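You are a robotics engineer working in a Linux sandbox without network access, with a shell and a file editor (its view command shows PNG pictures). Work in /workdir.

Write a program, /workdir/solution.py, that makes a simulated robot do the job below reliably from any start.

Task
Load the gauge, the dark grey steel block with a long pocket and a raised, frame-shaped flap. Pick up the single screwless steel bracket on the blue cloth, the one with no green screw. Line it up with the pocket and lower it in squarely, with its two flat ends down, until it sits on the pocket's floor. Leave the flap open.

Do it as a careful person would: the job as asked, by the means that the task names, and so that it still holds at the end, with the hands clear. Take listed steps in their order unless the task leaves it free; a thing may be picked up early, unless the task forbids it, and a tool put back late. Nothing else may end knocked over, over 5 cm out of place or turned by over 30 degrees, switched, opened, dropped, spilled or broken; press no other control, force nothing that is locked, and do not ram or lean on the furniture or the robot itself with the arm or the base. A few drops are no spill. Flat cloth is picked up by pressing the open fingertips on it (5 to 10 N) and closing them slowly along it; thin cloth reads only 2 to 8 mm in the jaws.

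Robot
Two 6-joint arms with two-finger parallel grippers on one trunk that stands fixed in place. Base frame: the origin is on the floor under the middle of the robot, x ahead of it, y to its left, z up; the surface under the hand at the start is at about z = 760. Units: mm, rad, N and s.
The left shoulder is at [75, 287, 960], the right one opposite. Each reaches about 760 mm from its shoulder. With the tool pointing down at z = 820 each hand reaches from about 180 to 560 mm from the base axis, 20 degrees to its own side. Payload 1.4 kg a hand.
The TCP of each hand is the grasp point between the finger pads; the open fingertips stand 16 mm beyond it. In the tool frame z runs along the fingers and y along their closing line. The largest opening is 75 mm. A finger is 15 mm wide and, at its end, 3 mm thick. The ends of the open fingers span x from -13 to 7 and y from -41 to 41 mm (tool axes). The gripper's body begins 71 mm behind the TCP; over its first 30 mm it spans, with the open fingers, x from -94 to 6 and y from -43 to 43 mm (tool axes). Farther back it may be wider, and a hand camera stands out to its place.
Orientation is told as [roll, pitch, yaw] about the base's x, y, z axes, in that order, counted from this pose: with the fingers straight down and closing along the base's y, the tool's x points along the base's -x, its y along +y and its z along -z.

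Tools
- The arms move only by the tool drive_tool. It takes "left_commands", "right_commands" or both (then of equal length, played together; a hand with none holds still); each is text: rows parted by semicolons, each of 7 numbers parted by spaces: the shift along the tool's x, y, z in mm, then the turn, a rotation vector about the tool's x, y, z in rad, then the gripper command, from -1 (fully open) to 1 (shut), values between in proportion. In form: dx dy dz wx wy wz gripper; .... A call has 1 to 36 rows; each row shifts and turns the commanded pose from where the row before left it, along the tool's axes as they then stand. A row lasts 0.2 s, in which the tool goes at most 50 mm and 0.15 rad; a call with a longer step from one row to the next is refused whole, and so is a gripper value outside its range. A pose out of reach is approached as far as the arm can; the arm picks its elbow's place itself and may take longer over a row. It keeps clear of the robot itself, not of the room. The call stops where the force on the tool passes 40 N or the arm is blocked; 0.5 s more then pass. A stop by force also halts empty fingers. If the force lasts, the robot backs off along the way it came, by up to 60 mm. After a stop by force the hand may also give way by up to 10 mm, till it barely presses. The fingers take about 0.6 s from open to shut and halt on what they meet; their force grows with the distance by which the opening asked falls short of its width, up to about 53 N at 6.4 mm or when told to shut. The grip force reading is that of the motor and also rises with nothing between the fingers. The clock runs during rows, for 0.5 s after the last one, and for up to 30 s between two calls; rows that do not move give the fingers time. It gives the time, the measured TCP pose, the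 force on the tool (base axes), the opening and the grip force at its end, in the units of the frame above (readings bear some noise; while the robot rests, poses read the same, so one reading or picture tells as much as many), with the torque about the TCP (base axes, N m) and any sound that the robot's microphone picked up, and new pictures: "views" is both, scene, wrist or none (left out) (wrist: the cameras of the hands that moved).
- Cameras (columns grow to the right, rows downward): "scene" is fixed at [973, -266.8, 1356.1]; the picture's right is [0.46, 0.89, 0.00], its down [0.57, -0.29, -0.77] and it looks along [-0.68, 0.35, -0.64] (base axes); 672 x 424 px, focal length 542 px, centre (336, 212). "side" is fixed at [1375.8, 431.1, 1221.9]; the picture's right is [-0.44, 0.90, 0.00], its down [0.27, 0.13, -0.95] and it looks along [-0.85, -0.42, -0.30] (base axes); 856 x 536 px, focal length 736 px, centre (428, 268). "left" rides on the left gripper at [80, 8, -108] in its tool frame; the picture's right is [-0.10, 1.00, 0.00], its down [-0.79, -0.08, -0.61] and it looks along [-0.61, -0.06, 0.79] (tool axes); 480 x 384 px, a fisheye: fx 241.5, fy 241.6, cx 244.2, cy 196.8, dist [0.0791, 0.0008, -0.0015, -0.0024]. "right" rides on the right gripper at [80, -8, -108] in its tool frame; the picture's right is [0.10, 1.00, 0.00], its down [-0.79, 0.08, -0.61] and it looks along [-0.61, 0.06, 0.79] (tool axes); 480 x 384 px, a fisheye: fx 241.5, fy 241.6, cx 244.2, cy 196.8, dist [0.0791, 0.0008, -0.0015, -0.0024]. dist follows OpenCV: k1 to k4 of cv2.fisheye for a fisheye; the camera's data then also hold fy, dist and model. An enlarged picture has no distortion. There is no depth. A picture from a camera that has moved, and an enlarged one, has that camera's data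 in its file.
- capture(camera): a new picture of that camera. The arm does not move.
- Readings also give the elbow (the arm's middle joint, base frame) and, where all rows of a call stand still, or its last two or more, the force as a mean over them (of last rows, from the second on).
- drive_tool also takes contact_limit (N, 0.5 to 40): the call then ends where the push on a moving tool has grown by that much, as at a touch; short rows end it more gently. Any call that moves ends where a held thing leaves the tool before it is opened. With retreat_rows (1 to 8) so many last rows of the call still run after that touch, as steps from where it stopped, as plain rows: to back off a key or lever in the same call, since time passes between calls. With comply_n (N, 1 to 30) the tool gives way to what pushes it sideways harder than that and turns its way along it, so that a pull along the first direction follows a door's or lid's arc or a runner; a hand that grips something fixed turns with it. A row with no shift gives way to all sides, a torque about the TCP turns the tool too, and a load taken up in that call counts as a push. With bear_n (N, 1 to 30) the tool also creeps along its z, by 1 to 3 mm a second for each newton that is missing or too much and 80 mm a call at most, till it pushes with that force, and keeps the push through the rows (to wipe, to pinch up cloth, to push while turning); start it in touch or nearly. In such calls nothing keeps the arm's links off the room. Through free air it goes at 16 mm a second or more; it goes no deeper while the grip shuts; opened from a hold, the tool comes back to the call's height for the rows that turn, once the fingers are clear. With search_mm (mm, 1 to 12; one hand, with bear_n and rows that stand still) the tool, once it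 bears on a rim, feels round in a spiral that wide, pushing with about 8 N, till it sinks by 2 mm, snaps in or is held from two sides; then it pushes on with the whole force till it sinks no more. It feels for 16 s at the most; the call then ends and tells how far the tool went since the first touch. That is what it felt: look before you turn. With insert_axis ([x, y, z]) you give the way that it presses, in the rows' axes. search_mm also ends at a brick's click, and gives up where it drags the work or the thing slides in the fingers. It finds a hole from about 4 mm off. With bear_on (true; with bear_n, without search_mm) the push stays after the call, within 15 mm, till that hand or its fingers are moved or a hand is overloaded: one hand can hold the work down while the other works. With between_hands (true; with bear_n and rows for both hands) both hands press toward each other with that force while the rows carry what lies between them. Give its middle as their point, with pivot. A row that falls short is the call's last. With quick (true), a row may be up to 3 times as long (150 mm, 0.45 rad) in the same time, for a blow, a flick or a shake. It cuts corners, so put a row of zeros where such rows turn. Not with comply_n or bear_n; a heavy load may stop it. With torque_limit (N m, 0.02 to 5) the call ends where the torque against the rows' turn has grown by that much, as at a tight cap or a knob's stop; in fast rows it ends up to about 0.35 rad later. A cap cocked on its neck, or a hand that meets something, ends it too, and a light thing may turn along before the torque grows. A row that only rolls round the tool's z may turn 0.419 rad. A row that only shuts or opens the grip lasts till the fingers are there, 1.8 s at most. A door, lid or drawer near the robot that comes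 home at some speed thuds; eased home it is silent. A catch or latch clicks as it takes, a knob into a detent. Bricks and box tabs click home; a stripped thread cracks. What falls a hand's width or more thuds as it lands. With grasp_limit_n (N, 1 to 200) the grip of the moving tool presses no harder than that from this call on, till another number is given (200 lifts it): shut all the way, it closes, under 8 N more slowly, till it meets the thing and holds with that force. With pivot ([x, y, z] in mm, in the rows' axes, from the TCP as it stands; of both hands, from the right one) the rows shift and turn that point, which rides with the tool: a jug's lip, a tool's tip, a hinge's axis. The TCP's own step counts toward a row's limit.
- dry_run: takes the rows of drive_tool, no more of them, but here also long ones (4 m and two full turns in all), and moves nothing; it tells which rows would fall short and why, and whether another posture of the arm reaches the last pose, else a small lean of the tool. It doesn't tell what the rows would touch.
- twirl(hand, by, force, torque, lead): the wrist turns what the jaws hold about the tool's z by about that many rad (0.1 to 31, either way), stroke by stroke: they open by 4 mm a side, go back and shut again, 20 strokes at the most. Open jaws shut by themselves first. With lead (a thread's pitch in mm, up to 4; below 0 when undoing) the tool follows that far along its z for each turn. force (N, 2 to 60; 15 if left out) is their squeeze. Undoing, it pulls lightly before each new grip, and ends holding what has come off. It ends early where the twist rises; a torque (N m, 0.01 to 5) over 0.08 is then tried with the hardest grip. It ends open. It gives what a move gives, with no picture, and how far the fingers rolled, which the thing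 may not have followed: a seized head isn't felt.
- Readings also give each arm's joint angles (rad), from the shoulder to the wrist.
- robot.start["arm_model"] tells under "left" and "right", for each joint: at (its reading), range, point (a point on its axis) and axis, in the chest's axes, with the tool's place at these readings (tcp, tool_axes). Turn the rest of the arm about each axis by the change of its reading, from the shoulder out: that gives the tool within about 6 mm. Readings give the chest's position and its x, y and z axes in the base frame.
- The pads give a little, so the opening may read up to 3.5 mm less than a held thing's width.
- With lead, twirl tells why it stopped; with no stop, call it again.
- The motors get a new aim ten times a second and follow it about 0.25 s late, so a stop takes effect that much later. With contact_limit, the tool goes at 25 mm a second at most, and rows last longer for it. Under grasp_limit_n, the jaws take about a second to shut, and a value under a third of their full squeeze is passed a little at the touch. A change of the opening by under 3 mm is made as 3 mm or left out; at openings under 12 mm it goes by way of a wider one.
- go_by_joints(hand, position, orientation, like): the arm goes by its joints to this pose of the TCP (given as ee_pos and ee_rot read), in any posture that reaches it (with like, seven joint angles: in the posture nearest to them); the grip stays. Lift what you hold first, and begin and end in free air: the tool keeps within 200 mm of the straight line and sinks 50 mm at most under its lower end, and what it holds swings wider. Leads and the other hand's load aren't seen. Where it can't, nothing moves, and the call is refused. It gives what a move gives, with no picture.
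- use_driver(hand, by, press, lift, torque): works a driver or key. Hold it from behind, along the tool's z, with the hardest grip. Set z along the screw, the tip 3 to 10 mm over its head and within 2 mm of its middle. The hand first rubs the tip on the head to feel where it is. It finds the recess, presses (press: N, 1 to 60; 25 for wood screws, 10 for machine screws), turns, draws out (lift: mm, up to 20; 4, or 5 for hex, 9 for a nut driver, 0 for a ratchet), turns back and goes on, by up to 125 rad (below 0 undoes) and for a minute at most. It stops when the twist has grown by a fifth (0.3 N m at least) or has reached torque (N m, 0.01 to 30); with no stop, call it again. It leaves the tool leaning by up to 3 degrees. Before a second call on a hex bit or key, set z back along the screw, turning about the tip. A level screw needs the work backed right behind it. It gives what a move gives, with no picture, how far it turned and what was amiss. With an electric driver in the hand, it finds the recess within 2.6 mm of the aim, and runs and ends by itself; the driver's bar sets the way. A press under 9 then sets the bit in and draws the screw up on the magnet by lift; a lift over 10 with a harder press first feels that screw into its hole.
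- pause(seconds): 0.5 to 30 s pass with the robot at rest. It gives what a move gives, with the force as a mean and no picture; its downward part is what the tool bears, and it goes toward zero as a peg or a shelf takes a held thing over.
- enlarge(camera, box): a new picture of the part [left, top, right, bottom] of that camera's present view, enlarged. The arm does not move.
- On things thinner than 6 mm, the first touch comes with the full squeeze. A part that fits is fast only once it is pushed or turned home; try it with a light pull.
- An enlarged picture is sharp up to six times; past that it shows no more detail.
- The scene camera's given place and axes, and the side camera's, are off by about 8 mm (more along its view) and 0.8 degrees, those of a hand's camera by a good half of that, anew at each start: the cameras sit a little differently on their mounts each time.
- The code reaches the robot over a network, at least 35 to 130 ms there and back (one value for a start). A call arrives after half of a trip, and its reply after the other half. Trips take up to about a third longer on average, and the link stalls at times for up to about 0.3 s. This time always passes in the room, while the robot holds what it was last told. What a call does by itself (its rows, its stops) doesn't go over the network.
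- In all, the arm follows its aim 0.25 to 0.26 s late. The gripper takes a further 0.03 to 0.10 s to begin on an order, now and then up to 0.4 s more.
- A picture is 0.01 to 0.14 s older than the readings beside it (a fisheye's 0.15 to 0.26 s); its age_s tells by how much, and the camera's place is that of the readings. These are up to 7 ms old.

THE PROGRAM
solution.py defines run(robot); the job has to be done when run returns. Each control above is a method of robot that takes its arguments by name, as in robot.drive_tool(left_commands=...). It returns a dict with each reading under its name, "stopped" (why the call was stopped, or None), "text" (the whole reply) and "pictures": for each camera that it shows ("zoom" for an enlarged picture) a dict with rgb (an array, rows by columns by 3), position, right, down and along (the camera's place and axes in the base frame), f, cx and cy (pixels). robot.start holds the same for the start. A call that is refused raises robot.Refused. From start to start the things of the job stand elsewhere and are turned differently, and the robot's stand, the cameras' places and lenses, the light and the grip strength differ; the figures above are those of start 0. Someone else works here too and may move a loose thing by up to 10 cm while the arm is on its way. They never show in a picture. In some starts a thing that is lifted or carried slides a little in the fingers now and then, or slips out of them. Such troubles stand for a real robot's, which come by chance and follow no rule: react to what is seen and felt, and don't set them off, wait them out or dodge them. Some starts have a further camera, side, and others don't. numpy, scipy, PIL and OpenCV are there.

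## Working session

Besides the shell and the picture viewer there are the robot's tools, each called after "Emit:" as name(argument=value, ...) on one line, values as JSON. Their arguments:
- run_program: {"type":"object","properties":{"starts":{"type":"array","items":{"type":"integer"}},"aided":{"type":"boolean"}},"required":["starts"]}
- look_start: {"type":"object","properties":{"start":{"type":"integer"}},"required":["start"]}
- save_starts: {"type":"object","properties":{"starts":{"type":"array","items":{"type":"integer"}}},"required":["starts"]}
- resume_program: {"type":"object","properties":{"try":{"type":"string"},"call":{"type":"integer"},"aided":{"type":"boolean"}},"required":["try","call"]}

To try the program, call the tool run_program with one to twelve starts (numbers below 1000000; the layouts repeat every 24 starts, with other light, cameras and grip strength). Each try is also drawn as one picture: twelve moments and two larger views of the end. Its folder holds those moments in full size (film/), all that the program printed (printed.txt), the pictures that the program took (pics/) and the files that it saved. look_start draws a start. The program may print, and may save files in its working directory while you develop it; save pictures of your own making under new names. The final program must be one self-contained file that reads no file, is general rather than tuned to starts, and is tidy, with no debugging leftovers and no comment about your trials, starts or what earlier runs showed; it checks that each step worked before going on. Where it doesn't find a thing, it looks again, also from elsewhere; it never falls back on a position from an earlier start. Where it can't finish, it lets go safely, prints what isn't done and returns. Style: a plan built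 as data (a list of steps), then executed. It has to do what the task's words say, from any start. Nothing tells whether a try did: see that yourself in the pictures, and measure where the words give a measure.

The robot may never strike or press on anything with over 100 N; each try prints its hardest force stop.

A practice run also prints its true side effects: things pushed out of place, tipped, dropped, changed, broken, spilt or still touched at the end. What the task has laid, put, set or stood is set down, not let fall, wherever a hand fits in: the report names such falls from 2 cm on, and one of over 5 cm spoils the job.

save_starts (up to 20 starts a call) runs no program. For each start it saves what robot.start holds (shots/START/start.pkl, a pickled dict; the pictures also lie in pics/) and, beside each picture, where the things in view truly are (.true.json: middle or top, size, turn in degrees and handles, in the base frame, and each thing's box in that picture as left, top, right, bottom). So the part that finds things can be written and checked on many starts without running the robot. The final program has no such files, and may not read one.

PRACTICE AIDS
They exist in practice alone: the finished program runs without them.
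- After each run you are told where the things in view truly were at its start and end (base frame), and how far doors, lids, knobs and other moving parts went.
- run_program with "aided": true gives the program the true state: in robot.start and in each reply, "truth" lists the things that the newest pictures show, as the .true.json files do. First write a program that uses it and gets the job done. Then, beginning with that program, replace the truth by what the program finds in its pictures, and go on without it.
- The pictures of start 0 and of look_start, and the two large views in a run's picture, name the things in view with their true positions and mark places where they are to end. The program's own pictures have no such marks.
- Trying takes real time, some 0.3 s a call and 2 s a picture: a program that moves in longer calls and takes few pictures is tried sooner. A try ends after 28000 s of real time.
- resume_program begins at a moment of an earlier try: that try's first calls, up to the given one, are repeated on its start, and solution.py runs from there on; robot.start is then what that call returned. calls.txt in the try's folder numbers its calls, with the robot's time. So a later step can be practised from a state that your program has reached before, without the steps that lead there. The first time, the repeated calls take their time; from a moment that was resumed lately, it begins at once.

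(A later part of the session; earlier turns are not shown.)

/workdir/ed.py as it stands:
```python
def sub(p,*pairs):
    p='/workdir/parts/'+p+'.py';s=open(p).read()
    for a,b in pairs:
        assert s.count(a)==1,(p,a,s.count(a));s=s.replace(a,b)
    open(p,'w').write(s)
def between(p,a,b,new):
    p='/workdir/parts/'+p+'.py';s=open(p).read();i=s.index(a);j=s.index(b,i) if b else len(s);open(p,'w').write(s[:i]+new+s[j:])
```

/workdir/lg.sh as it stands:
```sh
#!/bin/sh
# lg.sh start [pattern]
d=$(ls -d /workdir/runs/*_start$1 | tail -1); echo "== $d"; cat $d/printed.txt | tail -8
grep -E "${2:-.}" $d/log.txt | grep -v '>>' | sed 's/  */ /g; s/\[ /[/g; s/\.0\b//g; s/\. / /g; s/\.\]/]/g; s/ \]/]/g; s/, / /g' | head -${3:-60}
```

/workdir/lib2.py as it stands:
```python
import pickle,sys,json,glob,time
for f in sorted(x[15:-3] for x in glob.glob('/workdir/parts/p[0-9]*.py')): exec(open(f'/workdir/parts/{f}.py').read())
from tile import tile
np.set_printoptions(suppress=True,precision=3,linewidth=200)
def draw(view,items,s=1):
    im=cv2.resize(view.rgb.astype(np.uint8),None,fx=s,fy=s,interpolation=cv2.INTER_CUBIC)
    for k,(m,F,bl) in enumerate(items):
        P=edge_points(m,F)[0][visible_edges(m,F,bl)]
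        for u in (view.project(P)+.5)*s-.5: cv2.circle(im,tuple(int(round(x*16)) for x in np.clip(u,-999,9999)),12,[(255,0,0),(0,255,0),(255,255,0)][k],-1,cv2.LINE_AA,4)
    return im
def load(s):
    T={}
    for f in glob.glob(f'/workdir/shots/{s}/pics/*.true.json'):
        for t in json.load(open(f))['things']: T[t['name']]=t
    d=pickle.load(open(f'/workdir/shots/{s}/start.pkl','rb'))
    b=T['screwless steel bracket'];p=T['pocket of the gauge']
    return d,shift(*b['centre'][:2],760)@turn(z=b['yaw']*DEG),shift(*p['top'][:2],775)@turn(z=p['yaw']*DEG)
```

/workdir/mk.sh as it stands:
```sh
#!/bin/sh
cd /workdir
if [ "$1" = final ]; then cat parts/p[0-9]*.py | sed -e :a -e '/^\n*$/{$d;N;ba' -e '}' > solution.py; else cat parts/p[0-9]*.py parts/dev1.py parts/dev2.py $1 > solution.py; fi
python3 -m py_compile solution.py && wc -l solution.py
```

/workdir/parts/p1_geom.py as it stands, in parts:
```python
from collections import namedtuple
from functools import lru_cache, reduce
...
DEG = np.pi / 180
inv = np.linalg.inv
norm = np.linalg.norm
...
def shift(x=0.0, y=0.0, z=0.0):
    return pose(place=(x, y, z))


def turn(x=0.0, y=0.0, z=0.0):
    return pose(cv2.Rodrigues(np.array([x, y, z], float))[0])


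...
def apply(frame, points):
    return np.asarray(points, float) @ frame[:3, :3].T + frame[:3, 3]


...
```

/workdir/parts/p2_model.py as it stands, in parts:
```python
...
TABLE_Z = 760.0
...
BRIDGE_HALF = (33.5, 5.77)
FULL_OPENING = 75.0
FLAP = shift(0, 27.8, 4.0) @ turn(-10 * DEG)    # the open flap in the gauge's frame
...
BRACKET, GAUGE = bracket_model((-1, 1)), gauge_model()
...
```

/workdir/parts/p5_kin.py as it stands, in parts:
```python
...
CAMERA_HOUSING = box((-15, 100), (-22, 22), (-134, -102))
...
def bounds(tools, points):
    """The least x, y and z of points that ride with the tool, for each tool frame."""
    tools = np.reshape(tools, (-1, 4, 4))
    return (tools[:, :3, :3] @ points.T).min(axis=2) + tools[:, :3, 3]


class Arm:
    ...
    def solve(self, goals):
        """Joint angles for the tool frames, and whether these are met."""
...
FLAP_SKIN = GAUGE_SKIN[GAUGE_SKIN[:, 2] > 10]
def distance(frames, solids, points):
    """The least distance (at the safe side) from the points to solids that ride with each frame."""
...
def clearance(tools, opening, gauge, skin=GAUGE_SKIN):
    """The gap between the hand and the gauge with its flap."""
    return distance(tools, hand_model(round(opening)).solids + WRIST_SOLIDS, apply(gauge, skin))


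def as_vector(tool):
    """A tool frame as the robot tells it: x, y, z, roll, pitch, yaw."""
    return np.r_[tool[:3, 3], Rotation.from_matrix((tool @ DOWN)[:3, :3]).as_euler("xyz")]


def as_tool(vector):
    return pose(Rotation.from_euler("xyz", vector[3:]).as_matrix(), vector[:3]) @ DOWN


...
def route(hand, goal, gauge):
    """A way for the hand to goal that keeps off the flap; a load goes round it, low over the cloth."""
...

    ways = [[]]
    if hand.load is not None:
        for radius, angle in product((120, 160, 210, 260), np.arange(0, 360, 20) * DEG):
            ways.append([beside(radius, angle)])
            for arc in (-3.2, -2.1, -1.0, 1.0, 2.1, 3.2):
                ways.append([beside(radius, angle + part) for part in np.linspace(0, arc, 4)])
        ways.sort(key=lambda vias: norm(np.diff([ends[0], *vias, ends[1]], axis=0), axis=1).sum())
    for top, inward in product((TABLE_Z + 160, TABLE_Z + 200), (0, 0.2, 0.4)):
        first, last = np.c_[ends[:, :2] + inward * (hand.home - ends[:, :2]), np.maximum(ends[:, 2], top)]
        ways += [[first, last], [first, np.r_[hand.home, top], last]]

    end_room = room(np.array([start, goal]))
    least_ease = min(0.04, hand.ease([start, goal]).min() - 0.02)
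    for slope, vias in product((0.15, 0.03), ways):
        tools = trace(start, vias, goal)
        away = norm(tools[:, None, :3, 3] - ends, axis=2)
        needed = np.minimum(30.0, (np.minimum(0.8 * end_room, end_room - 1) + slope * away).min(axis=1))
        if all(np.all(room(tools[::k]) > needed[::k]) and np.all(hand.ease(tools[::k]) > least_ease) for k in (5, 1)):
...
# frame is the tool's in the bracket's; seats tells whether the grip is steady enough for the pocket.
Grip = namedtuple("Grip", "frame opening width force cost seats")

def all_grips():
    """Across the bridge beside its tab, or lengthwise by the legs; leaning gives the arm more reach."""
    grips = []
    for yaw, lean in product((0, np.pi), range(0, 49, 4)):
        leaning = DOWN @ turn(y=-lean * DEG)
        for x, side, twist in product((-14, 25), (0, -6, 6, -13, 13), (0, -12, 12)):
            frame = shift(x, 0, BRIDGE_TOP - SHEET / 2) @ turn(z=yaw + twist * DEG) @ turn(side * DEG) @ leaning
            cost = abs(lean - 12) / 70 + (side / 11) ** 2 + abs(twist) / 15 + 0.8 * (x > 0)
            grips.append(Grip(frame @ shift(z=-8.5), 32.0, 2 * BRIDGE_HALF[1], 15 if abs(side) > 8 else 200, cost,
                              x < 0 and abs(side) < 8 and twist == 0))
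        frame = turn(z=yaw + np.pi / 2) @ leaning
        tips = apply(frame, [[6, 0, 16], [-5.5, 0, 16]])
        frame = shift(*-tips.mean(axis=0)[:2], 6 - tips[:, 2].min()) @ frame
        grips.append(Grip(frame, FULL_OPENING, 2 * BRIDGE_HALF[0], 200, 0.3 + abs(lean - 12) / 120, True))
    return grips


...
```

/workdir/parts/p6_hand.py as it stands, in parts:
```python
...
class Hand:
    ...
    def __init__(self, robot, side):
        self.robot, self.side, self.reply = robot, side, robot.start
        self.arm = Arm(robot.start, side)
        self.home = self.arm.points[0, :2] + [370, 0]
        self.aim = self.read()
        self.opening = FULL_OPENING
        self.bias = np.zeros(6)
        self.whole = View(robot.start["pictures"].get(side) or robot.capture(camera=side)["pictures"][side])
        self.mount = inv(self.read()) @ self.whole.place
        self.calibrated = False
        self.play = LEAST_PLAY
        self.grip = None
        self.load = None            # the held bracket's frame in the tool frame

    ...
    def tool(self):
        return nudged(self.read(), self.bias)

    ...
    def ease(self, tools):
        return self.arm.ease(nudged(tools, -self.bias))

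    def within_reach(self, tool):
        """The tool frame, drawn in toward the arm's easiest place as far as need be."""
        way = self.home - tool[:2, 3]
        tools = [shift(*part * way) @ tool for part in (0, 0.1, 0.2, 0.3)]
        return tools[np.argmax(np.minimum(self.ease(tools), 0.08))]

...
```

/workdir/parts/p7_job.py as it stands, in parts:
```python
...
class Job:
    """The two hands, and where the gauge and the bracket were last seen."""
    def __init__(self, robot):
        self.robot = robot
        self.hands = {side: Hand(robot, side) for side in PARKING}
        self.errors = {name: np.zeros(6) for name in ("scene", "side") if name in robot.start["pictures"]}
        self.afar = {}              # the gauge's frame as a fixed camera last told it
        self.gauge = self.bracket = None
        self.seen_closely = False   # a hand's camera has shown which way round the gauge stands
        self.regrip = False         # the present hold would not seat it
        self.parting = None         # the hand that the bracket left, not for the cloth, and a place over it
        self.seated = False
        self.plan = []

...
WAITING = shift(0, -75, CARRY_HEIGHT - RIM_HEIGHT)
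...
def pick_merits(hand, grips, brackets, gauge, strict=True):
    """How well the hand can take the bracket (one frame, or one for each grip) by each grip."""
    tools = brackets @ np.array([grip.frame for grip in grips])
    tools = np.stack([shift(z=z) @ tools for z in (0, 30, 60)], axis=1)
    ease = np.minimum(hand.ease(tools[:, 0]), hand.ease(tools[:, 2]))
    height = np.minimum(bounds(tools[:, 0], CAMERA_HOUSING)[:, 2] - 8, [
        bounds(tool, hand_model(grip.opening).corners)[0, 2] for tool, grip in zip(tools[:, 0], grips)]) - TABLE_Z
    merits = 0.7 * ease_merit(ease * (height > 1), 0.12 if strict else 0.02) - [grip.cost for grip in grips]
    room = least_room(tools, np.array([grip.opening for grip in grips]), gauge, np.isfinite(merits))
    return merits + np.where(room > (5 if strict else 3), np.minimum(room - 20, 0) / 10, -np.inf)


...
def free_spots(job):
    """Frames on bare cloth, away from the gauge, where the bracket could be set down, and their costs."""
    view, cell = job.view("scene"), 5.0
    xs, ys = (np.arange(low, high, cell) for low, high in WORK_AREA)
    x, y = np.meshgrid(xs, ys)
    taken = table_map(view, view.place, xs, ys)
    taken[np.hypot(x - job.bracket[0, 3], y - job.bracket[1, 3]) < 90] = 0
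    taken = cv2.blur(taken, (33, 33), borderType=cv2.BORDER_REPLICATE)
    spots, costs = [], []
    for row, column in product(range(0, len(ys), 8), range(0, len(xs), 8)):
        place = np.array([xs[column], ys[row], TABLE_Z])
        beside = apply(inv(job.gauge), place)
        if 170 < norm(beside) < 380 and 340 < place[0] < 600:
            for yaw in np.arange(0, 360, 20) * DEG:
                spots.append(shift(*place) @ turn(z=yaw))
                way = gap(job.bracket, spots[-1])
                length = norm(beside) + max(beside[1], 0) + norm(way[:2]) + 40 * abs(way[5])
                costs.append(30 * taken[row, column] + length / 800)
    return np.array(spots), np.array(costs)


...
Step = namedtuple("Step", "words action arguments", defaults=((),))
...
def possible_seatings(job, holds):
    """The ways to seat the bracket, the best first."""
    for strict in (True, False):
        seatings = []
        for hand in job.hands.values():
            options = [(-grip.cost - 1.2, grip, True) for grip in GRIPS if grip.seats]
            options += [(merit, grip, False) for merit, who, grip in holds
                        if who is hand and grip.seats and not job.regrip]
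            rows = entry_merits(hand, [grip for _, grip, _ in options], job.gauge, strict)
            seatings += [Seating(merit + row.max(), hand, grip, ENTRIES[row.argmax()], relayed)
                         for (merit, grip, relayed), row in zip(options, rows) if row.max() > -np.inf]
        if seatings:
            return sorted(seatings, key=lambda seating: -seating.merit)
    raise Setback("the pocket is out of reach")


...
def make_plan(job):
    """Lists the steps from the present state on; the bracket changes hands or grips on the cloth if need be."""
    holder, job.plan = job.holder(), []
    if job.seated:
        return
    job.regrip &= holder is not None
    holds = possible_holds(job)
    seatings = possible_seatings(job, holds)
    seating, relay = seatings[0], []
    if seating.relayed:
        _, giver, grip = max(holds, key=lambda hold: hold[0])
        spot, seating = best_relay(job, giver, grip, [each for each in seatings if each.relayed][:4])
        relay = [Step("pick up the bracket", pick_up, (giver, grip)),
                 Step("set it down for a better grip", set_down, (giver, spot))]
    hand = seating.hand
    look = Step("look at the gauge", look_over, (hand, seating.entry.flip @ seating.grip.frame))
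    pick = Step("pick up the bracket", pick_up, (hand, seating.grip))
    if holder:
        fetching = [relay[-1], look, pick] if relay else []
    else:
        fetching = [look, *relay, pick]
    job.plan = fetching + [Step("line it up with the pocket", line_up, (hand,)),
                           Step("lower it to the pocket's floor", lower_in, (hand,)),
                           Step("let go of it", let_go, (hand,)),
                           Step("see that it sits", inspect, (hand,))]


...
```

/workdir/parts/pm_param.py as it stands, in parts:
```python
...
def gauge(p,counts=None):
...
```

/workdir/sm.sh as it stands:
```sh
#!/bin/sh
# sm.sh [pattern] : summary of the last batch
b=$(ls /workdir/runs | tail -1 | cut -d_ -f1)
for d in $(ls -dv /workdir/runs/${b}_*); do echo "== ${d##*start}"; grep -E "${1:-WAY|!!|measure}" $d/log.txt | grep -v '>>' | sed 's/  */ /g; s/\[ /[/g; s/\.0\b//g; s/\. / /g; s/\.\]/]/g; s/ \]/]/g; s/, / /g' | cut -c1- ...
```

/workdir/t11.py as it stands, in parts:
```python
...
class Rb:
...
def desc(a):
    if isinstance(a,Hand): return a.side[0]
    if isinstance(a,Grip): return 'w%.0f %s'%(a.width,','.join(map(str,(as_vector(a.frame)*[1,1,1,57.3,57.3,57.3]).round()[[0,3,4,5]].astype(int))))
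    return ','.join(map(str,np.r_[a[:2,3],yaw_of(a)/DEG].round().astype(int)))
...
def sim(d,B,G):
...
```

Emit:
run_program(starts=[69,72,73,74,75,76,77,78,79,80,81,82], aided=true)

```text
start 69: the program ran to its end; ended at 130 s after 87 calls; force stops 0; side effects: none; picture: runs/021_start69/film.png
truly, at the start (base frame, mm): screwless steel bracket middle [494.0, 116.0, 770.0], turned -68.0 degrees; pocket of the gauge top [499.0, -152.0, 769.0], turned -63.0 degrees; flap of the gauge middle [529.0, -137.0, 821.0], turned to 100.0 degrees (shut 0.0, open 100.0); steel pocket gauge middle [495.0, -154.0, 772.0], turned -63.0 degrees; brown liner paper middle [420.0, 400.0, 760.0], its own corners [[556.0, 239.0, 760.0], [533.0, 579.0, 760.0], [283.0, 561.0, 760.0], [307.0, 222.0, 760.0]], 100% lying open
truly, at the end (base frame, mm): screwless steel bracket middle [499.0, -152.0, 780.0], turned -63.0 degrees; pocket of the gauge top [499.0, -152.0, 769.0], turned -63.0 degrees; brown liner paper middle [420.0, 400.0, 760.0], its own corners [[556.0, 239.0, 760.0], [533.0, 579.0, 760.0], [283.0, 561.0, 760.0], [307.0, 222.0, 760.0]], 100% lying open; cream rag middle [540.0, -543.0, 777.0], its own corners [[533.0, -566.0, 761.0], [449.0, -556.0, 779.0], [533.0, -413.0, 761.0], [624.0, -553.0, 761.0]], 35% lying open; steel pocket gauge middle [496.0, -154.0, 772.0], turned -63.0 degrees; flap of the gauge middle [529.0, -137.0, 821.0], turned to 100.0 degrees (shut 0.0, open 100.0)
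truly, parts that move: flap of the gauge turns from 0 (shut) to 100 (open) degrees: 100 at the start, 100 to 100 on the way, 100 at the end
Could not pick up the bracket: the bracket is not where it was.

start 72: the program ran to its end; ended at 240 s after 131 calls; force stops 0; side effects: none; picture: runs/021_start72/film.png
truly, at the start (base frame, mm): screwless steel bracket middle [609.0, 75.0, 770.0], turned 24.0 degrees; pocket of the gauge top [574.0, -87.0, 769.0], turned -126.0 degrees; brown liner paper middle [420.0, 450.0, 760.0], its own corners [[556.0, 289.0, 760.0], [533.0, 629.0, 760.0], [283.0, 611.0, 760.0], [307.0, 272.0, 760.0]], 100% lying open; flap of the gauge middle [601.0, -107.0, 821.0], turned to 100.0 degrees (shut 0.0, open 100.0); steel pocket gauge middle [571.0, -84.0, 772.0], turned -126.0 degrees
truly, at the end (base frame, mm): screwless steel bracket middle [574.0, -86.0, 780.0], turned 53.0 degrees; pocket of the gauge top [574.0, -87.0, 769.0], turned -127.0 degrees; brown liner paper middle [420.0, 450.0, 760.0], its own corners [[556.0, 289.0, 760.0], [533.0, 629.0, 760.0], [283.0, 611.0, 760.0], [307.0, 272.0, 760.0]], 100% lying open; cream rag middle [540.0, -493.0, 777.0], its own corners [[533.0, -516.0, 761.0], [449.0, -506.0, 779.0], [533.0, -363.0, 761.0], [624.0, -503.0, 761.0]], 35% lying open
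truly, parts that move: flap of the gauge turns from 0 (shut) to 100 (open) degrees: 100 at the start, 100 to 100 on the way, 100 at the end

start 73: the program ran to its end; ended at 164 s after 72 calls; force stops 0; side effects: none; picture: runs/021_start73/film.png
truly, at the start (base frame, mm): screwless steel bracket middle [426.0, 110.0, 770.0], turned 98.0 degrees; pocket of the gauge top [638.0, -71.0, 769.0], turned -69.0 degrees; brown liner paper middle [420.0, 450.0, 760.0], its own corners [[556.0, 289.0, 760.0], [533.0, 629.0, 760.0], [283.0, 611.0, 760.0], [307.0, 272.0, 760.0]], 100% lying open
truly, at the end (base frame, mm): screwless steel bracket middle [638.0, -70.0, 780.0], turned 111.0 degrees; pocket of the gauge top [638.0, -71.0, 769.0], turned -69.0 degrees; brown liner paper middle [420.0, 450.0, 760.0], its own corners [[556.0, 289.0, 760.0], [533.0, 629.0, 760.0], [283.0, 611.0, 760.0], [307.0, 272.0, 760.0]], 100% lying open; cream rag middle [540.0, -493.0, 777.0], its own corners [[533.0, -516.0, 761.0], [449.0, -506.0, 779.0], [533.0, -363.0, 761.0], [624.0, -503.0, 761.0]], 35% lying open
truly, parts that move: flap of the gauge turns from 0 (shut) to 100 (open) degrees: 100 at the start, 100 to 100 on the way, 100 at the end

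start 74: the program ran to its end; ended at 174 s after 114 calls; force stops 0; side effects: none; picture: runs/021_start74/film.png
truly, at the start (base frame, mm): screwless steel bracket middle [583.0, 50.0, 770.0], turned -78.0 degrees; pocket of the gauge top [507.0, -241.0, 769.0], turned 138.0 degrees; flap of the gauge middle [484.0, -266.0, 821.0], turned to 100.0 degrees (shut 0.0, open 100.0); brown liner paper middle [470.0, 400.0, 760.0], its own corners [[607.0, 239.0, 760.0], [583.0, 578.0, 760.0], [333.0, 561.0, 760.0], [357.0, 222.0, 760.0]], 100% lying open; steel pocket gauge middle [510.0, -238.0, 772.0], turned 138.0 degrees
truly, at the end (base frame, mm): screwless steel bracket middle [507.0, -241.0, 780.0], turned -42.0 degrees; pocket of the gauge top [507.0, -241.0, 769.0], turned 138.0 degrees; flap of the gauge middle [484.0, -266.0, 821.0], turned to 100.0 degrees (shut 0.0, open 100.0); brown liner paper middle [470.0, 400.0, 760.0], its own corners [[607.0, 239.0, 760.0], [583.0, 578.0, 760.0], [333.0, 561.0, 760.0], [357.0, 222.0, 760.0]], 100% lying open; steel pocket gauge middle [509.0, -238.0, 772.0], turned 138.0 degrees; cream rag middle [590.0, -543.0, 777.0], its own corners [[583.0, -566.0, 761.0], [499.0, -557.0, 779.0], [583.0, -414.0, 761.0], [674.0, -553.0, 761.0]], 35% lying open
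truly, parts that move: flap of the gauge turns from 0 (shut) to 100 (open) degrees: 100 at the start, 100 to 100 on the way, 100 at the end

start 75: the program ran to its end; ended at 182 s after 118 calls; force stops 0; side effects: none; picture: runs/021_start75/film.png
truly, at the start (base frame, mm): screwless steel bracket middle [502.0, -68.0, 770.0], turned -115.0 degrees; pocket of the gauge top [480.0, -208.0, 769.0], turned 32.0 degrees; flap of the gauge middle [462.0, -179.0, 821.0], turned to 100.0 degrees (shut 0.0, open 100.0); steel pocket gauge middle [482.0, -211.0, 772.0], turned 32.0 degrees; brown liner paper middle [470.0, 350.0, 760.0], its own corners [[607.0, 189.0, 760.0], [583.0, 528.0, 760.0], [333.0, 511.0, 760.0], [357.0, 172.0, 760.0]], 100% lying open
truly, at the end (base frame, mm): screwless steel bracket middle [480.0, -208.0, 780.0], turned -148.0 degrees; pocket of the gauge top [480.0, -208.0, 769.0], turned 32.0 degrees; flap of the gauge middle [462.0, -179.0, 821.0], turned to 100.0 degrees (shut 0.0, open 100.0); brown liner paper middle [470.0, 350.0, 760.0], its own corners [[607.0, 189.0, 760.0], [583.0, 528.0, 760.0], [333.0, 511.0, 760.0], [357.0, 172.0, 760.0]], 100% lying open; steel pocket gauge middle [482.0, -211.0, 772.0], turned 32.0 degrees; cream rag middle [590.0, -593.0, 777.0], its own corners [[583.0, -616.0, 761.0], [499.0, -607.0, 779.0], [583.0, -464.0, 761.0], [674.0, -603.0, 761.0]], 35% lying open
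truly, parts that move: flap of the gauge turns from 0 (shut) to 100 (open) degrees: 100 at the start, 100 to 100 on the way, 100 at the end

start 76: the program ran to its end; ended at 131 s after 81 calls; force stops 0; side effects: none; picture: runs/021_start76/film.png
truly, at the start (base frame, mm): screwless steel bracket middle [456.0, 114.0, 770.0], turned -72.0 degrees; pocket of the gauge top [544.0, -90.0, 769.0], turned 152.0 degrees; flap of the gauge middle [528.0, -120.0, 821.0], turned to 100.0 degrees (shut 0.0, open 100.0); brown liner paper middle [420.0, 400.0, 760.0], its own corners [[557.0, 239.0, 760.0], [533.0, 578.0, 760.0], [283.0, 561.0, 760.0], [307.0, 222.0, 760.0]], 100% lying open; steel pocket gauge middle [546.0, -86.0, 772.0], turned 152.0 degrees
truly, at the end (base frame, mm): screwless steel bracket middle [544.0, -90.0, 780.0], turned -28.0 degrees; pocket of the gauge top [544.0, -90.0, 769.0], turned 152.0 degrees; brown liner paper middle [420.0, 400.0, 760.0], its own corners [[557.0, 239.0, 760.0], [533.0, 578.0, 760.0], [283.0, 561.0, 760.0], [307.0, 222.0, 760.0]], 100% lying open; cream rag middle [540.0, -543.0, 777.0], its own corners [[533.0, -566.0, 761.0], [449.0, -557.0, 779.0], [533.0, -414.0, 761.0], [624.0, -553.0, 761.0]], 35% lying open; flap of the gauge middle [528.0, -120.0, 821.0], turned to 100.0 degrees (shut 0.0, open 100.0)
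truly, parts that move: flap of the gauge turns from 0 (shut) to 100 (open) degrees: 100 at the start, 100 to 100 on the way, 100 at the end

start 77: the program ran to its end; ended at 123 s after 76 calls; force stops 0; side effects: none; picture: runs/021_start77/film.png
truly, at the start (base frame, mm): screwless steel bracket middle [445.0, 124.0, 770.0], turned -162.0 degrees; pocket of the gauge top [410.0, 9.0, 769.0], turned -30.0 degrees; flap of the gauge middle [427.0, 38.0, 821.0], turned to 100.0 degrees (shut 0.0, open 100.0); steel pocket gauge middle [408.0, 6.0, 772.0], turned -30.0 degrees; brown liner paper middle [420.0, 450.0, 760.0], its own corners [[557.0, 289.0, 760.0], [533.0, 628.0, 760.0], [283.0, 611.0, 760.0], [307.0, 272.0, 760.0]], 100% lying open
truly, at the end (base frame, mm): screwless steel bracket middle [410.0, 9.0, 780.0], turned 150.0 degrees; pocket of the gauge top [410.0, 9.0, 769.0], turned -30.0 degrees; brown liner paper middle [420.0, 450.0, 760.0], its own corners [[557.0, 289.0, 760.0], [533.0, 628.0, 760.0], [283.0, 611.0, 760.0], [307.0, 272.0, 760.0]], 100% lying open; cream rag middle [540.0, -493.0, 777.0], its own corners [[533.0, -516.0, 761.0], [449.0, -507.0, 779.0], [533.0, -364.0, 761.0], [624.0, -503.0, 761.0]], 35% lying open; flap of the gauge middle [427.0, 38.0, 821.0], turned to 100.0 degrees (shut 0.0, open 100.0)
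truly, parts that move: flap of the gauge turns from 0 (shut) to 100 (open) degrees: 100 at the start, 100 to 100 on the way, 100 at the end

start 78: the program ran to its end; ended at 230 s after 132 calls; force stops 0; side effects: none; picture: runs/021_start78/film.png
truly, at the start (base frame, mm): screwless steel bracket middle [430.0, 66.0, 770.0], turned 161.0 degrees; pocket of the gauge top [454.0, -38.0, 769.0], turned 19.0 degrees; flap of the gauge middle [443.0, -6.0, 821.0], turned to 100.0 degrees (shut 0.0, open 100.0); steel pocket gauge middle [455.0, -42.0, 772.0], turned 19.0 degrees; brown liner paper middle [470.0, 400.0, 760.0], its own corners [[606.0, 239.0, 760.0], [583.0, 579.0, 760.0], [333.0, 561.0, 760.0], [357.0, 222.0, 760.0]], 100% lying open
truly, at the end (base frame, mm): screwless steel bracket middle [391.0, 119.0, 770.0], turned 2.0 degrees; pocket of the gauge top [454.0, -38.0, 769.0], turned 19.0 degrees; brown liner paper middle [470.0, 400.0, 760.0], its own corners [[606.0, 239.0, 760.0], [583.0, 579.0, 760.0], [333.0, 561.0, 760.0], [357.0, 222.0, 760.0]], 100% lying open; cream rag middle [590.0, -543.0, 777.0], its own corners [[583.0, -566.0, 761.0], [499.0, -556.0, 779.0], [583.0, -413.0, 761.0], [674.0, -553.0, 761.0]], 35% lying open; flap of the gauge middle [443.0, -6.0, 821.0], turned to 100.0 degrees (shut 0.0, open 100.0); steel pocket gauge middle [455.0, -42.0, 772.0], turned 19.0 degrees
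truly, parts that move: flap of the gauge turns from 0 (shut) to 100 (open) degrees: 100 at the start, 100 to 100 on the way, 100 at the end
Could not pick up the bracket: the bracket is not where it was.
Could not line it up with the pocket: the right hand has no free way.
Could not set it down for a better grip: the right hand has no free way.
Could not set it down for a better grip: the right hand has no free way.
Could not set it down for a better grip: the right hand has no free way.
Could not set it down for a better grip: the right hand has no free way.
Could not set it down for a better grip: the right hand has no free way.
Could not set it down for a better grip: the right hand has no free way.
Could not set it down for a better grip: the right hand has no free way.
Not done: the bracket does not sit in the gauge's pocket.

start 79: the program ran to its end; ended at 116 s after 83 calls; force stops 0; side effects: none; picture: runs/021_start79/film.png
truly, at the start (base frame, mm): screwless steel bracket middle [356.0, 116.0, 770.0], turned -112.0 degrees; pocket of the gauge top [348.0, -134.0, 769.0], turned -64.0 degrees; flap of the gauge middle [379.0, -119.0, 821.0], turned to 100.0 degrees (shut 0.0, open 100.0); steel pocket gauge middle [344.0, -136.0, 772.0], turned -64.0 degrees; brown liner paper middle [370.0, 400.0, 760.0], its own corners [[506.0, 239.0, 760.0], [483.0, 578.0, 760.0], [233.0, 561.0, 760.0], [257.0, 222.0, 760.0]], 100% lying open
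truly, at the end (base frame, mm): screwless steel bracket middle [348.0, -134.0, 780.0], turned -65.0 degrees; pocket of the gauge top [348.0, -134.0, 769.0], turned -65.0 degrees; brown liner paper middle [370.0, 400.0, 760.0], its own corners [[506.0, 239.0, 760.0], [483.0, 578.0, 760.0], [233.0, 561.0, 760.0], [257.0, 222.0, 760.0]], 100% lying open; flap of the gauge middle [379.0, -119.0, 821.0], turned to 100.0 degrees (shut 0.0, open 100.0); steel pocket gauge middle [344.0, -136.0, 772.0], turned -65.0 degrees; cream rag middle [490.0, -543.0, 777.0], its own corners [[483.0, -566.0, 761.0], [399.0, -556.0, 779.0], [483.0, -413.0, 761.0], [574.0, -553.0, 761.0]], 35% lying open
truly, parts that move: flap of the gauge turns from 0 (shut) to 100 (open) degrees: 100 at the start, 100 to 100 on the way, 100 at the end

start 80: the program ran to its end; ended at 129 s after 77 calls; force stops 0; side effects: none; picture: runs/021_start80/film.png
truly, at the start (base frame, mm): screwless steel bracket middle [325.0, 100.0, 770.0], turned 90.0 degrees; pocket of the gauge top [424.0, -80.0, 769.0], turned 56.0 degrees; flap of the gauge middle [396.0, -61.0, 821.0], turned to 100.0 degrees (shut 0.0, open 100.0); steel pocket gauge middle [427.0, -82.0, 772.0], turned 56.0 degrees; brown liner paper middle [470.0, 400.0, 760.0], its own corners [[606.0, 239.0, 760.0], [583.0, 579.0, 760.0], [333.0, 561.0, 760.0], [357.0, 222.0, 760.0]], 100% lying open
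truly, at the end (base frame, mm): screwless steel bracket middle [424.0, -80.0, 780.0], turned 56.0 degrees; pocket of the gauge top [424.0, -80.0, 769.0], turned 56.0 degrees; brown liner paper middle [470.0, 400.0, 760.0], its own corners [[606.0, 239.0, 760.0], [583.0, 579.0, 760.0], [333.0, 561.0, 760.0], [357.0, 222.0, 760.0]], 100% lying open; flap of the gauge middle [396.0, -61.0, 821.0], turned to 100.0 degrees (shut 0.0, open 100.0); steel pocket gauge middle [427.0, -82.0, 772.0], turned 56.0 degrees; cream rag middle [590.0, -543.0, 777.0], its own corners [[583.0, -566.0, 761.0], [499.0, -556.0, 779.0], [583.0, -413.0, 761.0], [674.0, -553.0, 761.0]], 35% lying open
truly, parts that move: flap of the gauge turns from 0 (shut) to 100 (open) degrees: 100 at the start, 100 to 100 on the way, 100 at the end

start 81: the program ran to its end; ended at 174 s after 119 calls; force stops 0; side effects: none; picture: runs/021_start81/film.png
truly, at the start (base frame, mm): screwless steel bracket middle [661.0, 149.0, 770.0], turned -179.0 degrees; pocket of the gauge top [478.0, -163.0, 769.0], turned 120.0 degrees; flap of the gauge middle [449.0, -180.0, 821.0], turned to 100.0 degrees (shut 0.0, open 100.0); brown liner paper middle [420.0, 450.0, 760.0], its own corners [[556.0, 289.0, 760.0], [533.0, 629.0, 760.0], [283.0, 611.0, 760.0], [307.0, 272.0, 760.0]], 100% lying open; steel pocket gauge middle [482.0, -161.0, 772.0], turned 120.0 degrees
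truly, at the end (base frame, mm): screwless steel bracket middle [478.0, -163.0, 780.0], turned -60.0 degrees; pocket of the gauge top [478.0, -163.0, 769.0], turned 120.0 degrees; brown liner paper middle [420.0, 450.0, 760.0], its own corners [[556.0, 289.0, 760.0], [533.0, 629.0, 760.0], [283.0, 611.0, 760.0], [307.0, 272.0, 760.0]], 100% lying open; flap of the gauge middle [449.0, -180.0, 821.0], turned to 100.0 degrees (shut 0.0, open 100.0); cream rag middle [540.0, -493.0, 777.0], its own corners [[533.0, -516.0, 761.0], [449.0, -506.0, 779.0], [533.0, -363.0, 761.0], [624.0, -503.0, 761.0]], 35% lying open; steel pocket gauge middle [482.0, -161.0, 772.0], turned 120.0 degrees
truly, parts that move: flap of the gauge turns from 0 (shut) to 100 (open) degrees: 100 at the start, 100 to 100 on the way, 100 at the end

start 82: the program ran to its end; ended at 110 s after 79 calls; force stops 0; side effects: none; picture: runs/021_start82/film.png
truly, at the start (base frame, mm): screwless steel bracket middle [423.0, 17.0, 770.0], turned 150.0 degrees; pocket of the gauge top [427.0, -144.0, 769.0], turned -162.0 degrees; flap of the gauge middle [437.0, -176.0, 821.0], turned to 100.0 degrees (shut 0.0, open 100.0); steel pocket gauge middle [426.0, -140.0, 772.0], turned -162.0 degrees; brown liner paper middle [470.0, 350.0, 760.0], its own corners [[607.0, 189.0, 760.0], [583.0, 528.0, 760.0], [333.0, 511.0, 760.0], [357.0, 172.0, 760.0]], 100% lying open
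truly, at the end (base frame, mm): screwless steel bracket middle [427.0, -144.0, 780.0], turned 18.0 degrees; pocket of the gauge top [427.0, -144.0, 769.0], turned -162.0 degrees; brown liner paper middle [470.0, 350.0, 760.0], its own corners [[607.0, 189.0, 760.0], [583.0, 528.0, 760.0], [333.0, 511.0, 760.0], [357.0, 172.0, 760.0]], 100% lying open; flap of the gauge middle [437.0, -176.0, 821.0], turned to 100.0 degrees (shut 0.0, open 100.0); steel pocket gauge middle [426.0, -140.0, 772.0], turned -162.0 degrees; cream rag middle [590.0, -593.0, 777.0], its own corners [[583.0, -616.0, 761.0], [499.0, -607.0, 779.0], [583.0, -464.0, 761.0], [674.0, -603.0, 761.0]], 35% lying open
truly, parts that move: flap of the gauge turns from 0 (shut) to 100 (open) degrees: 100 at the start, 100 to 100 on the way, 100 at the end
```

```bash
cd /workdir && ./lg.sh 78 'sight|jaws|afar|plan |!!' 44 | tail -26 | cut -c1-150; grep -E "right_ee_pos|right_ee_rot|right_joint|^##" runs/021_start78/replies.txt | grep -A3 drive_tool | grep -B0 -A3 -E "^## (9[0-9]|8[0-9]) " | tail -4 | cut -c1-100; ./sm.sh 'WAY F' | tr '\n' ' '; grep -E '<<' runs/021_start73/log.txt | cut -c1-40
```

```text
53 sight right B0.98/370 [1.8 0.2 -0.3] bias [-4.5 -1.3 -1.2]
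57 sight right B0.05/16 R0.04/4 None bias [-4.5 -1.3 -1.2]
57 !! pick_up Setback('the bracket is not where it was') ([363 39 770] -26 0 [760 780])
61 afar G0.99/706 [455 -37 16]
63 afar B0.93/240 [366 39 -29]
 plan look at the gauge ['right' '[-19 -1 27 173 32 176]']
 plan pick up the bracket ['right' 'grip w12 [-19 -1 27 7 -32 -4] cost 0.58']
 plan G [455.05 -36.89 775 0 -0 16.49] B [366.29 38.62 760 0 0 -29.22]
63 << make_plan cpu 1 ([363 39 770] -26 0 [760 780])
65 sight right G0.99/726 [3.1 -0.7 0.9] bias [-1.1 -1.8 -1.4]
67 sight right G0.96/569 [-4.5 -2.4 -0.1] bias [-4.1 -2 -1]
68 sight right B0.98/288 [-2.4 2.2 1] bias [-3 -1.8 -0.7]
71 sight right B0.99/406 [-0.8 1.5 0] bias [-2.5 -1.9 -0.8]
74 sight right B1.00/370 [-0.3 0.7 0.1] bias [-2.4 -1.9 -0.8]
79 jaws B1.00/364 [-0.4 0.1 0.2 -0.1 0 -0.2] 32.2
83 jaws B0.98/214 [0.2 0.1 0.4 0 -0.2 0] 9.9
86 afar G0.98/703 [458 -38 17]
86 !! line_up Setback('the right hand has no free way') ([360 36 798] -26 1 [787 808])
89 afar G0.99/705 [458 -38 17]
 plan set it down for a better grip ['right' '[390 -200 760 0 0 -20]']
 plan look at the gauge ['right' '[-16 -1 28 174 12 179]']
 plan pick up the bracket ['right' 'grip w12 [-16 -1 28 6 -12 -1] cost 0.30']
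 plan G [458.12 -37.61 775 0 0 17.37] B [359.89 38.46 787.9 -1.35 -0.07 -28.28]
90 << make_plan cpu 2.3 ([360 36 798] -26 1 [788 809])
90 !! set_down Setback('the right hand has no free way') ([360 36 798] -26 1 [788 809])
93 afar G0.99/705 [458 -38 17]
## 82 drive_tool {'right_commands': '-3.469386 0.805818 -5.917661 -0.000688 -0.000245 0.000402 1.000
right_ee_pos: [343.4, 47.1, 817.0]
right_ee_rot: [0.12, -0.524, -0.557]
right_joint angles: [0.984, 0.681, 0.0, 1.581, 0.724, 2.086, 1.468]
== 69 == 72 == 73 == 74 == 75 == 76 == 77 == 78 == 79 == 80 == 81 == 82 4 << make_plan cpu 1.1 ([426.0, 110.0, 7
9 << look_over cpu 2.5 ([426.0, 110.0, 7
23 << pick_up cpu 2.4 ([424.0, 106.0, 79
30 << line_up cpu 5.1 ([570.0, -97.0, 81
66 << feel_way_in cpu 59.9 ([638.0, -70.
66 << lower_in cpu 59.9 ([638.0, -70.0, 
69 << let_go cpu 0.0 ([638.0, -70.0, 780
70 << inspect cpu 0.2 ([638.0, -70.0, 78
```

```bash
cd /workdir && cat > t19.py <<'E'
from t11 import *
d,B,G=load(6);G=shift(458,-37.6,775)@turn(z=17.4*DEG)
j=Job(Rb(d));h=j.hands['right'];h.bias=np.array([0,0,-2.4,-1.9*DEG,-.8*DEG,0]);T=as_tool(np.array([343.4, 47.1, 817.0,0.12, -0.524, -0.557]));h.read=lambda:T
h.load=inv(h.tool())@shift(359.89,38.46,787.9)@turn(z=-28.28*DEG);h.opening=0;h.value=lambda n:10
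print(h.arm.limits.T)
goal=G@WAITING@inv(h.load)
print(as_vector(goal),h.ease([h.tool(),goal]),clearance([h.tool(),goal],10,G,FLAP_SKIN),distance(h.tool()@h.load,BRACKET.solids,apply(G,FLAP_SKIN)))
for z in (0,20,40,60,80,100): print(z,h.ease(shift(z=z)@h.tool()),h.arm.solve(shift(z=z)@T)[0],bounds(shift(z=z)@T,CAMERA_HOUSING))
print(route(h,goal,G) is None)
E
python3 t19.py; ./lg.sh 73 ' L ' 40 | cut -c1-70 | sed -n '2,5p;12,14p'
```

```text
[[-2.583 -1.536  0.035 -1.536  0.035 -2.059]
 [ 3.019  2.059  3.054  1.536  3.107  2.059]]
[ 462.726 -114.929  823.7      0.096   -0.553    0.253] [0.342 0.78 ] [42.749 61.452] [15.608]
0 [0.342] [[0.984 0.681 1.581 0.725 2.086 1.468]] [[194.494  37.418 852.364]]
20 [0.342] [[0.984 0.649 1.548 0.789 2.086 1.468]] [[194.494  37.418 872.364]]
40 [0.342] [[0.984 0.622 1.509 0.855 2.086 1.468]] [[194.494  37.418 892.364]]
60 [0.342] [[0.984 0.6   1.463 0.924 2.086 1.468]] [[194.494  37.418 912.364]]
80 [0.342] [[0.984 0.582 1.41  0.995 2.086 1.468]] [[194.494  37.418 932.364]]
100 [0.342] [[0.984 0.57  1.349 1.068 2.086 1.468]] [[194.494  37.418 952.364]]
True
32 L - G0.73/411 B0.97/378 [8 -8.7 -9.6 10.2 13.3 3.2] F [-0 -5 1] lag
34 L 0 G0.76/403 B0.91/356 [5.9 -0.2 -0.3 8.4 13.3 3.6] F [0 -4 2] lag
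36 L 0 G0.83/394 B0.94/368 [4.2 1 1 1.3 6.3 3.4] F [1 -6 0] lag [3 12 
38 L 0 G0.80/404 B0.94/354 [3.9 1 1.2 -1.9 3.1 3.2] F [0 -6 2] lag [3 
52 L 3 G0.75/391 B0.87/270 [-0 1.8 1.6 -3.5 -3.7 3.9] F [0 -1 -0] lag 
54 L 3 G0.75/402 B0.86/270 [0.1 0.2 0.6 -3 -3.6 3.6] F [1 2 -2] lag [2
56 L 3 G0.77/411 B0.84/250 [-0.1 -0.2 -0.5 -3.7 -3.9 3.6] F [0 3 -1] l
```

```bash
cd /workdir && cat > e.py <<'E'
from ed import *
sub('p1_geom',("from collections import namedtuple","from collections import Counter, namedtuple"))
sub('p5_kin',
("""    for top, inward in product((TABLE_Z + 160, TABLE_Z + 200), (0, 0.2, 0.4)):
        first, last = np.c_[ends[:, :2] + inward * (hand.home - ends[:, :2]), np.maximum(ends[:, 2], top)]
""","""    off_flap = np.sign(apply(inv(gauge @ FLAP), ends)[:, 1:2]) * gauge[:2, 1]
    for top, inward, aside in product((TABLE_Z + 160, TABLE_Z + 200), (0, 0.2, 0.4), (0, 45)):
        places = ends[:, :2] + inward * (hand.home - ends[:, :2]) + aside * off_flap
        first, last = np.c_[places, np.maximum(ends[:, 2], top)]
"""),
('''Grip = namedtuple("Grip", "frame opening width force cost seats")''','''Grip = namedtuple("Grip", "kind frame opening width force cost seats")'''),
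("""            grips.append(Grip(frame @ shift(z=-8.5), 32.0, 2 * BRIDGE_HALF[1], 15 if abs(side) > 8 else 200, cost,
                              x < 0 and abs(side) < 8 and twist == 0))
""","""            grips.append(Grip(("across", yaw), frame @ shift(z=-8.5), 32.0, 2 * BRIDGE_HALF[1],
                              15 if abs(side) > 8 else 200, cost, x < 0 and abs(side) < 8 and twist == 0))
"""),
("""        grips.append(Grip(frame, FULL_OPENING, 2 * BRIDGE_HALF[0], 200, 0.3 + abs(lean - 12) / 120, True))
""","""        grips.append(Grip(("lengthwise", yaw), frame, FULL_OPENING, 2 * BRIDGE_HALF[0],
                          200, 0.3 + abs(lean - 12) / 120, True))
"""))
sub('p6_hand',
("""        self.grip = None
        self.load = None   ""","""        self.tries = Counter()      # how often each kind of grip has been planned
        self.grip = None
        self.load = None   """),
("""    def within_reach(self""","""    def cost(self, grip):
        \"\"\"A kind of grip that has come to nothing more than once gives way to others.\"\"\"
        return grip.cost + max(0, self.tries[grip.kind] - 1)

    def within_reach(self"""))
sub('p7_job',
("[grip.cost for grip in grips]","[hand.cost(grip) for grip in grips]"),
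("(-grip.cost - 1.2, grip, True)","(-hand.cost(grip) - 1.2, grip, True)"),
("""        self.seated = False
""","""        self.spots = []             # where it was to be set down so far
        self.seated = False
"""),
("""            for yaw in np.arange(0, 360, 20) * DEG:
                spots""","""            tries = sum(norm(spot[:3, 3] - place) < 120 for spot in job.spots)
            for yaw in np.arange(0, 360, 20) * DEG:
                spots"""),
("+ length / 800)","+ length / 800 + max(0, tries - 1))"),
("""        relay = [Step("pick up""","""        job.spots.append(spot)
        relay = [Step("pick up"""),
("""        fetching = [look, *relay, pick]
""","""        fetching = [look, *relay, pick]
    for who, grip in (step.arguments for step in fetching if step.action is pick_up):
        who.tries[grip.kind] += 1
"""))
E
python3 e.py; ./mk.sh; python3 t19.py | tail -1; cat > t21.py <<'E'
from t11 import *
part=int(sys.argv[1]);rng=np.random.default_rng(part+int(sys.argv[2]))
for s in range(part,24,2):
    d,B,G=load(s);j=Job(Rb(d));j.gauge=G;j.bracket=B;make_plan(j)
    bases=[B]+j.spots
    for k in range(9):
        while True:
            a=rng.uniform(0,7);B2=shift(*rng.uniform(50,100)*np.array([np.cos(a),np.sin(a)]))@bases[k%len(bases)]@turn(z=rng.normal()*.1)
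            if distance(G,GAUGE.solids,apply(B2,BRACKET.points))>8 and B2[0,3]<720: break
        r=sim(d,B2,G)
        print(s,desc(B2),desc(inv(G)@B2),r,flush=True)
E
export OMP_NUM_THREADS=1 OPENBLAS_NUM_THREADS=1; (timeout 560 python3 t21.py 0 0 > v/mc0.txt 2>&1 & timeout 560 python3 t21.py 1 0 > v/mc1.txt 2>&1; wait); cat v/mc[01].txt | wc -l; cat v/mc[01].txt | grep -c TOP;  cat v/mc[01].txt | grep -E "NOROUTE|FAIL|Error" | cut -c1-200
```

```text
1716 solution.py
False
216
32
```

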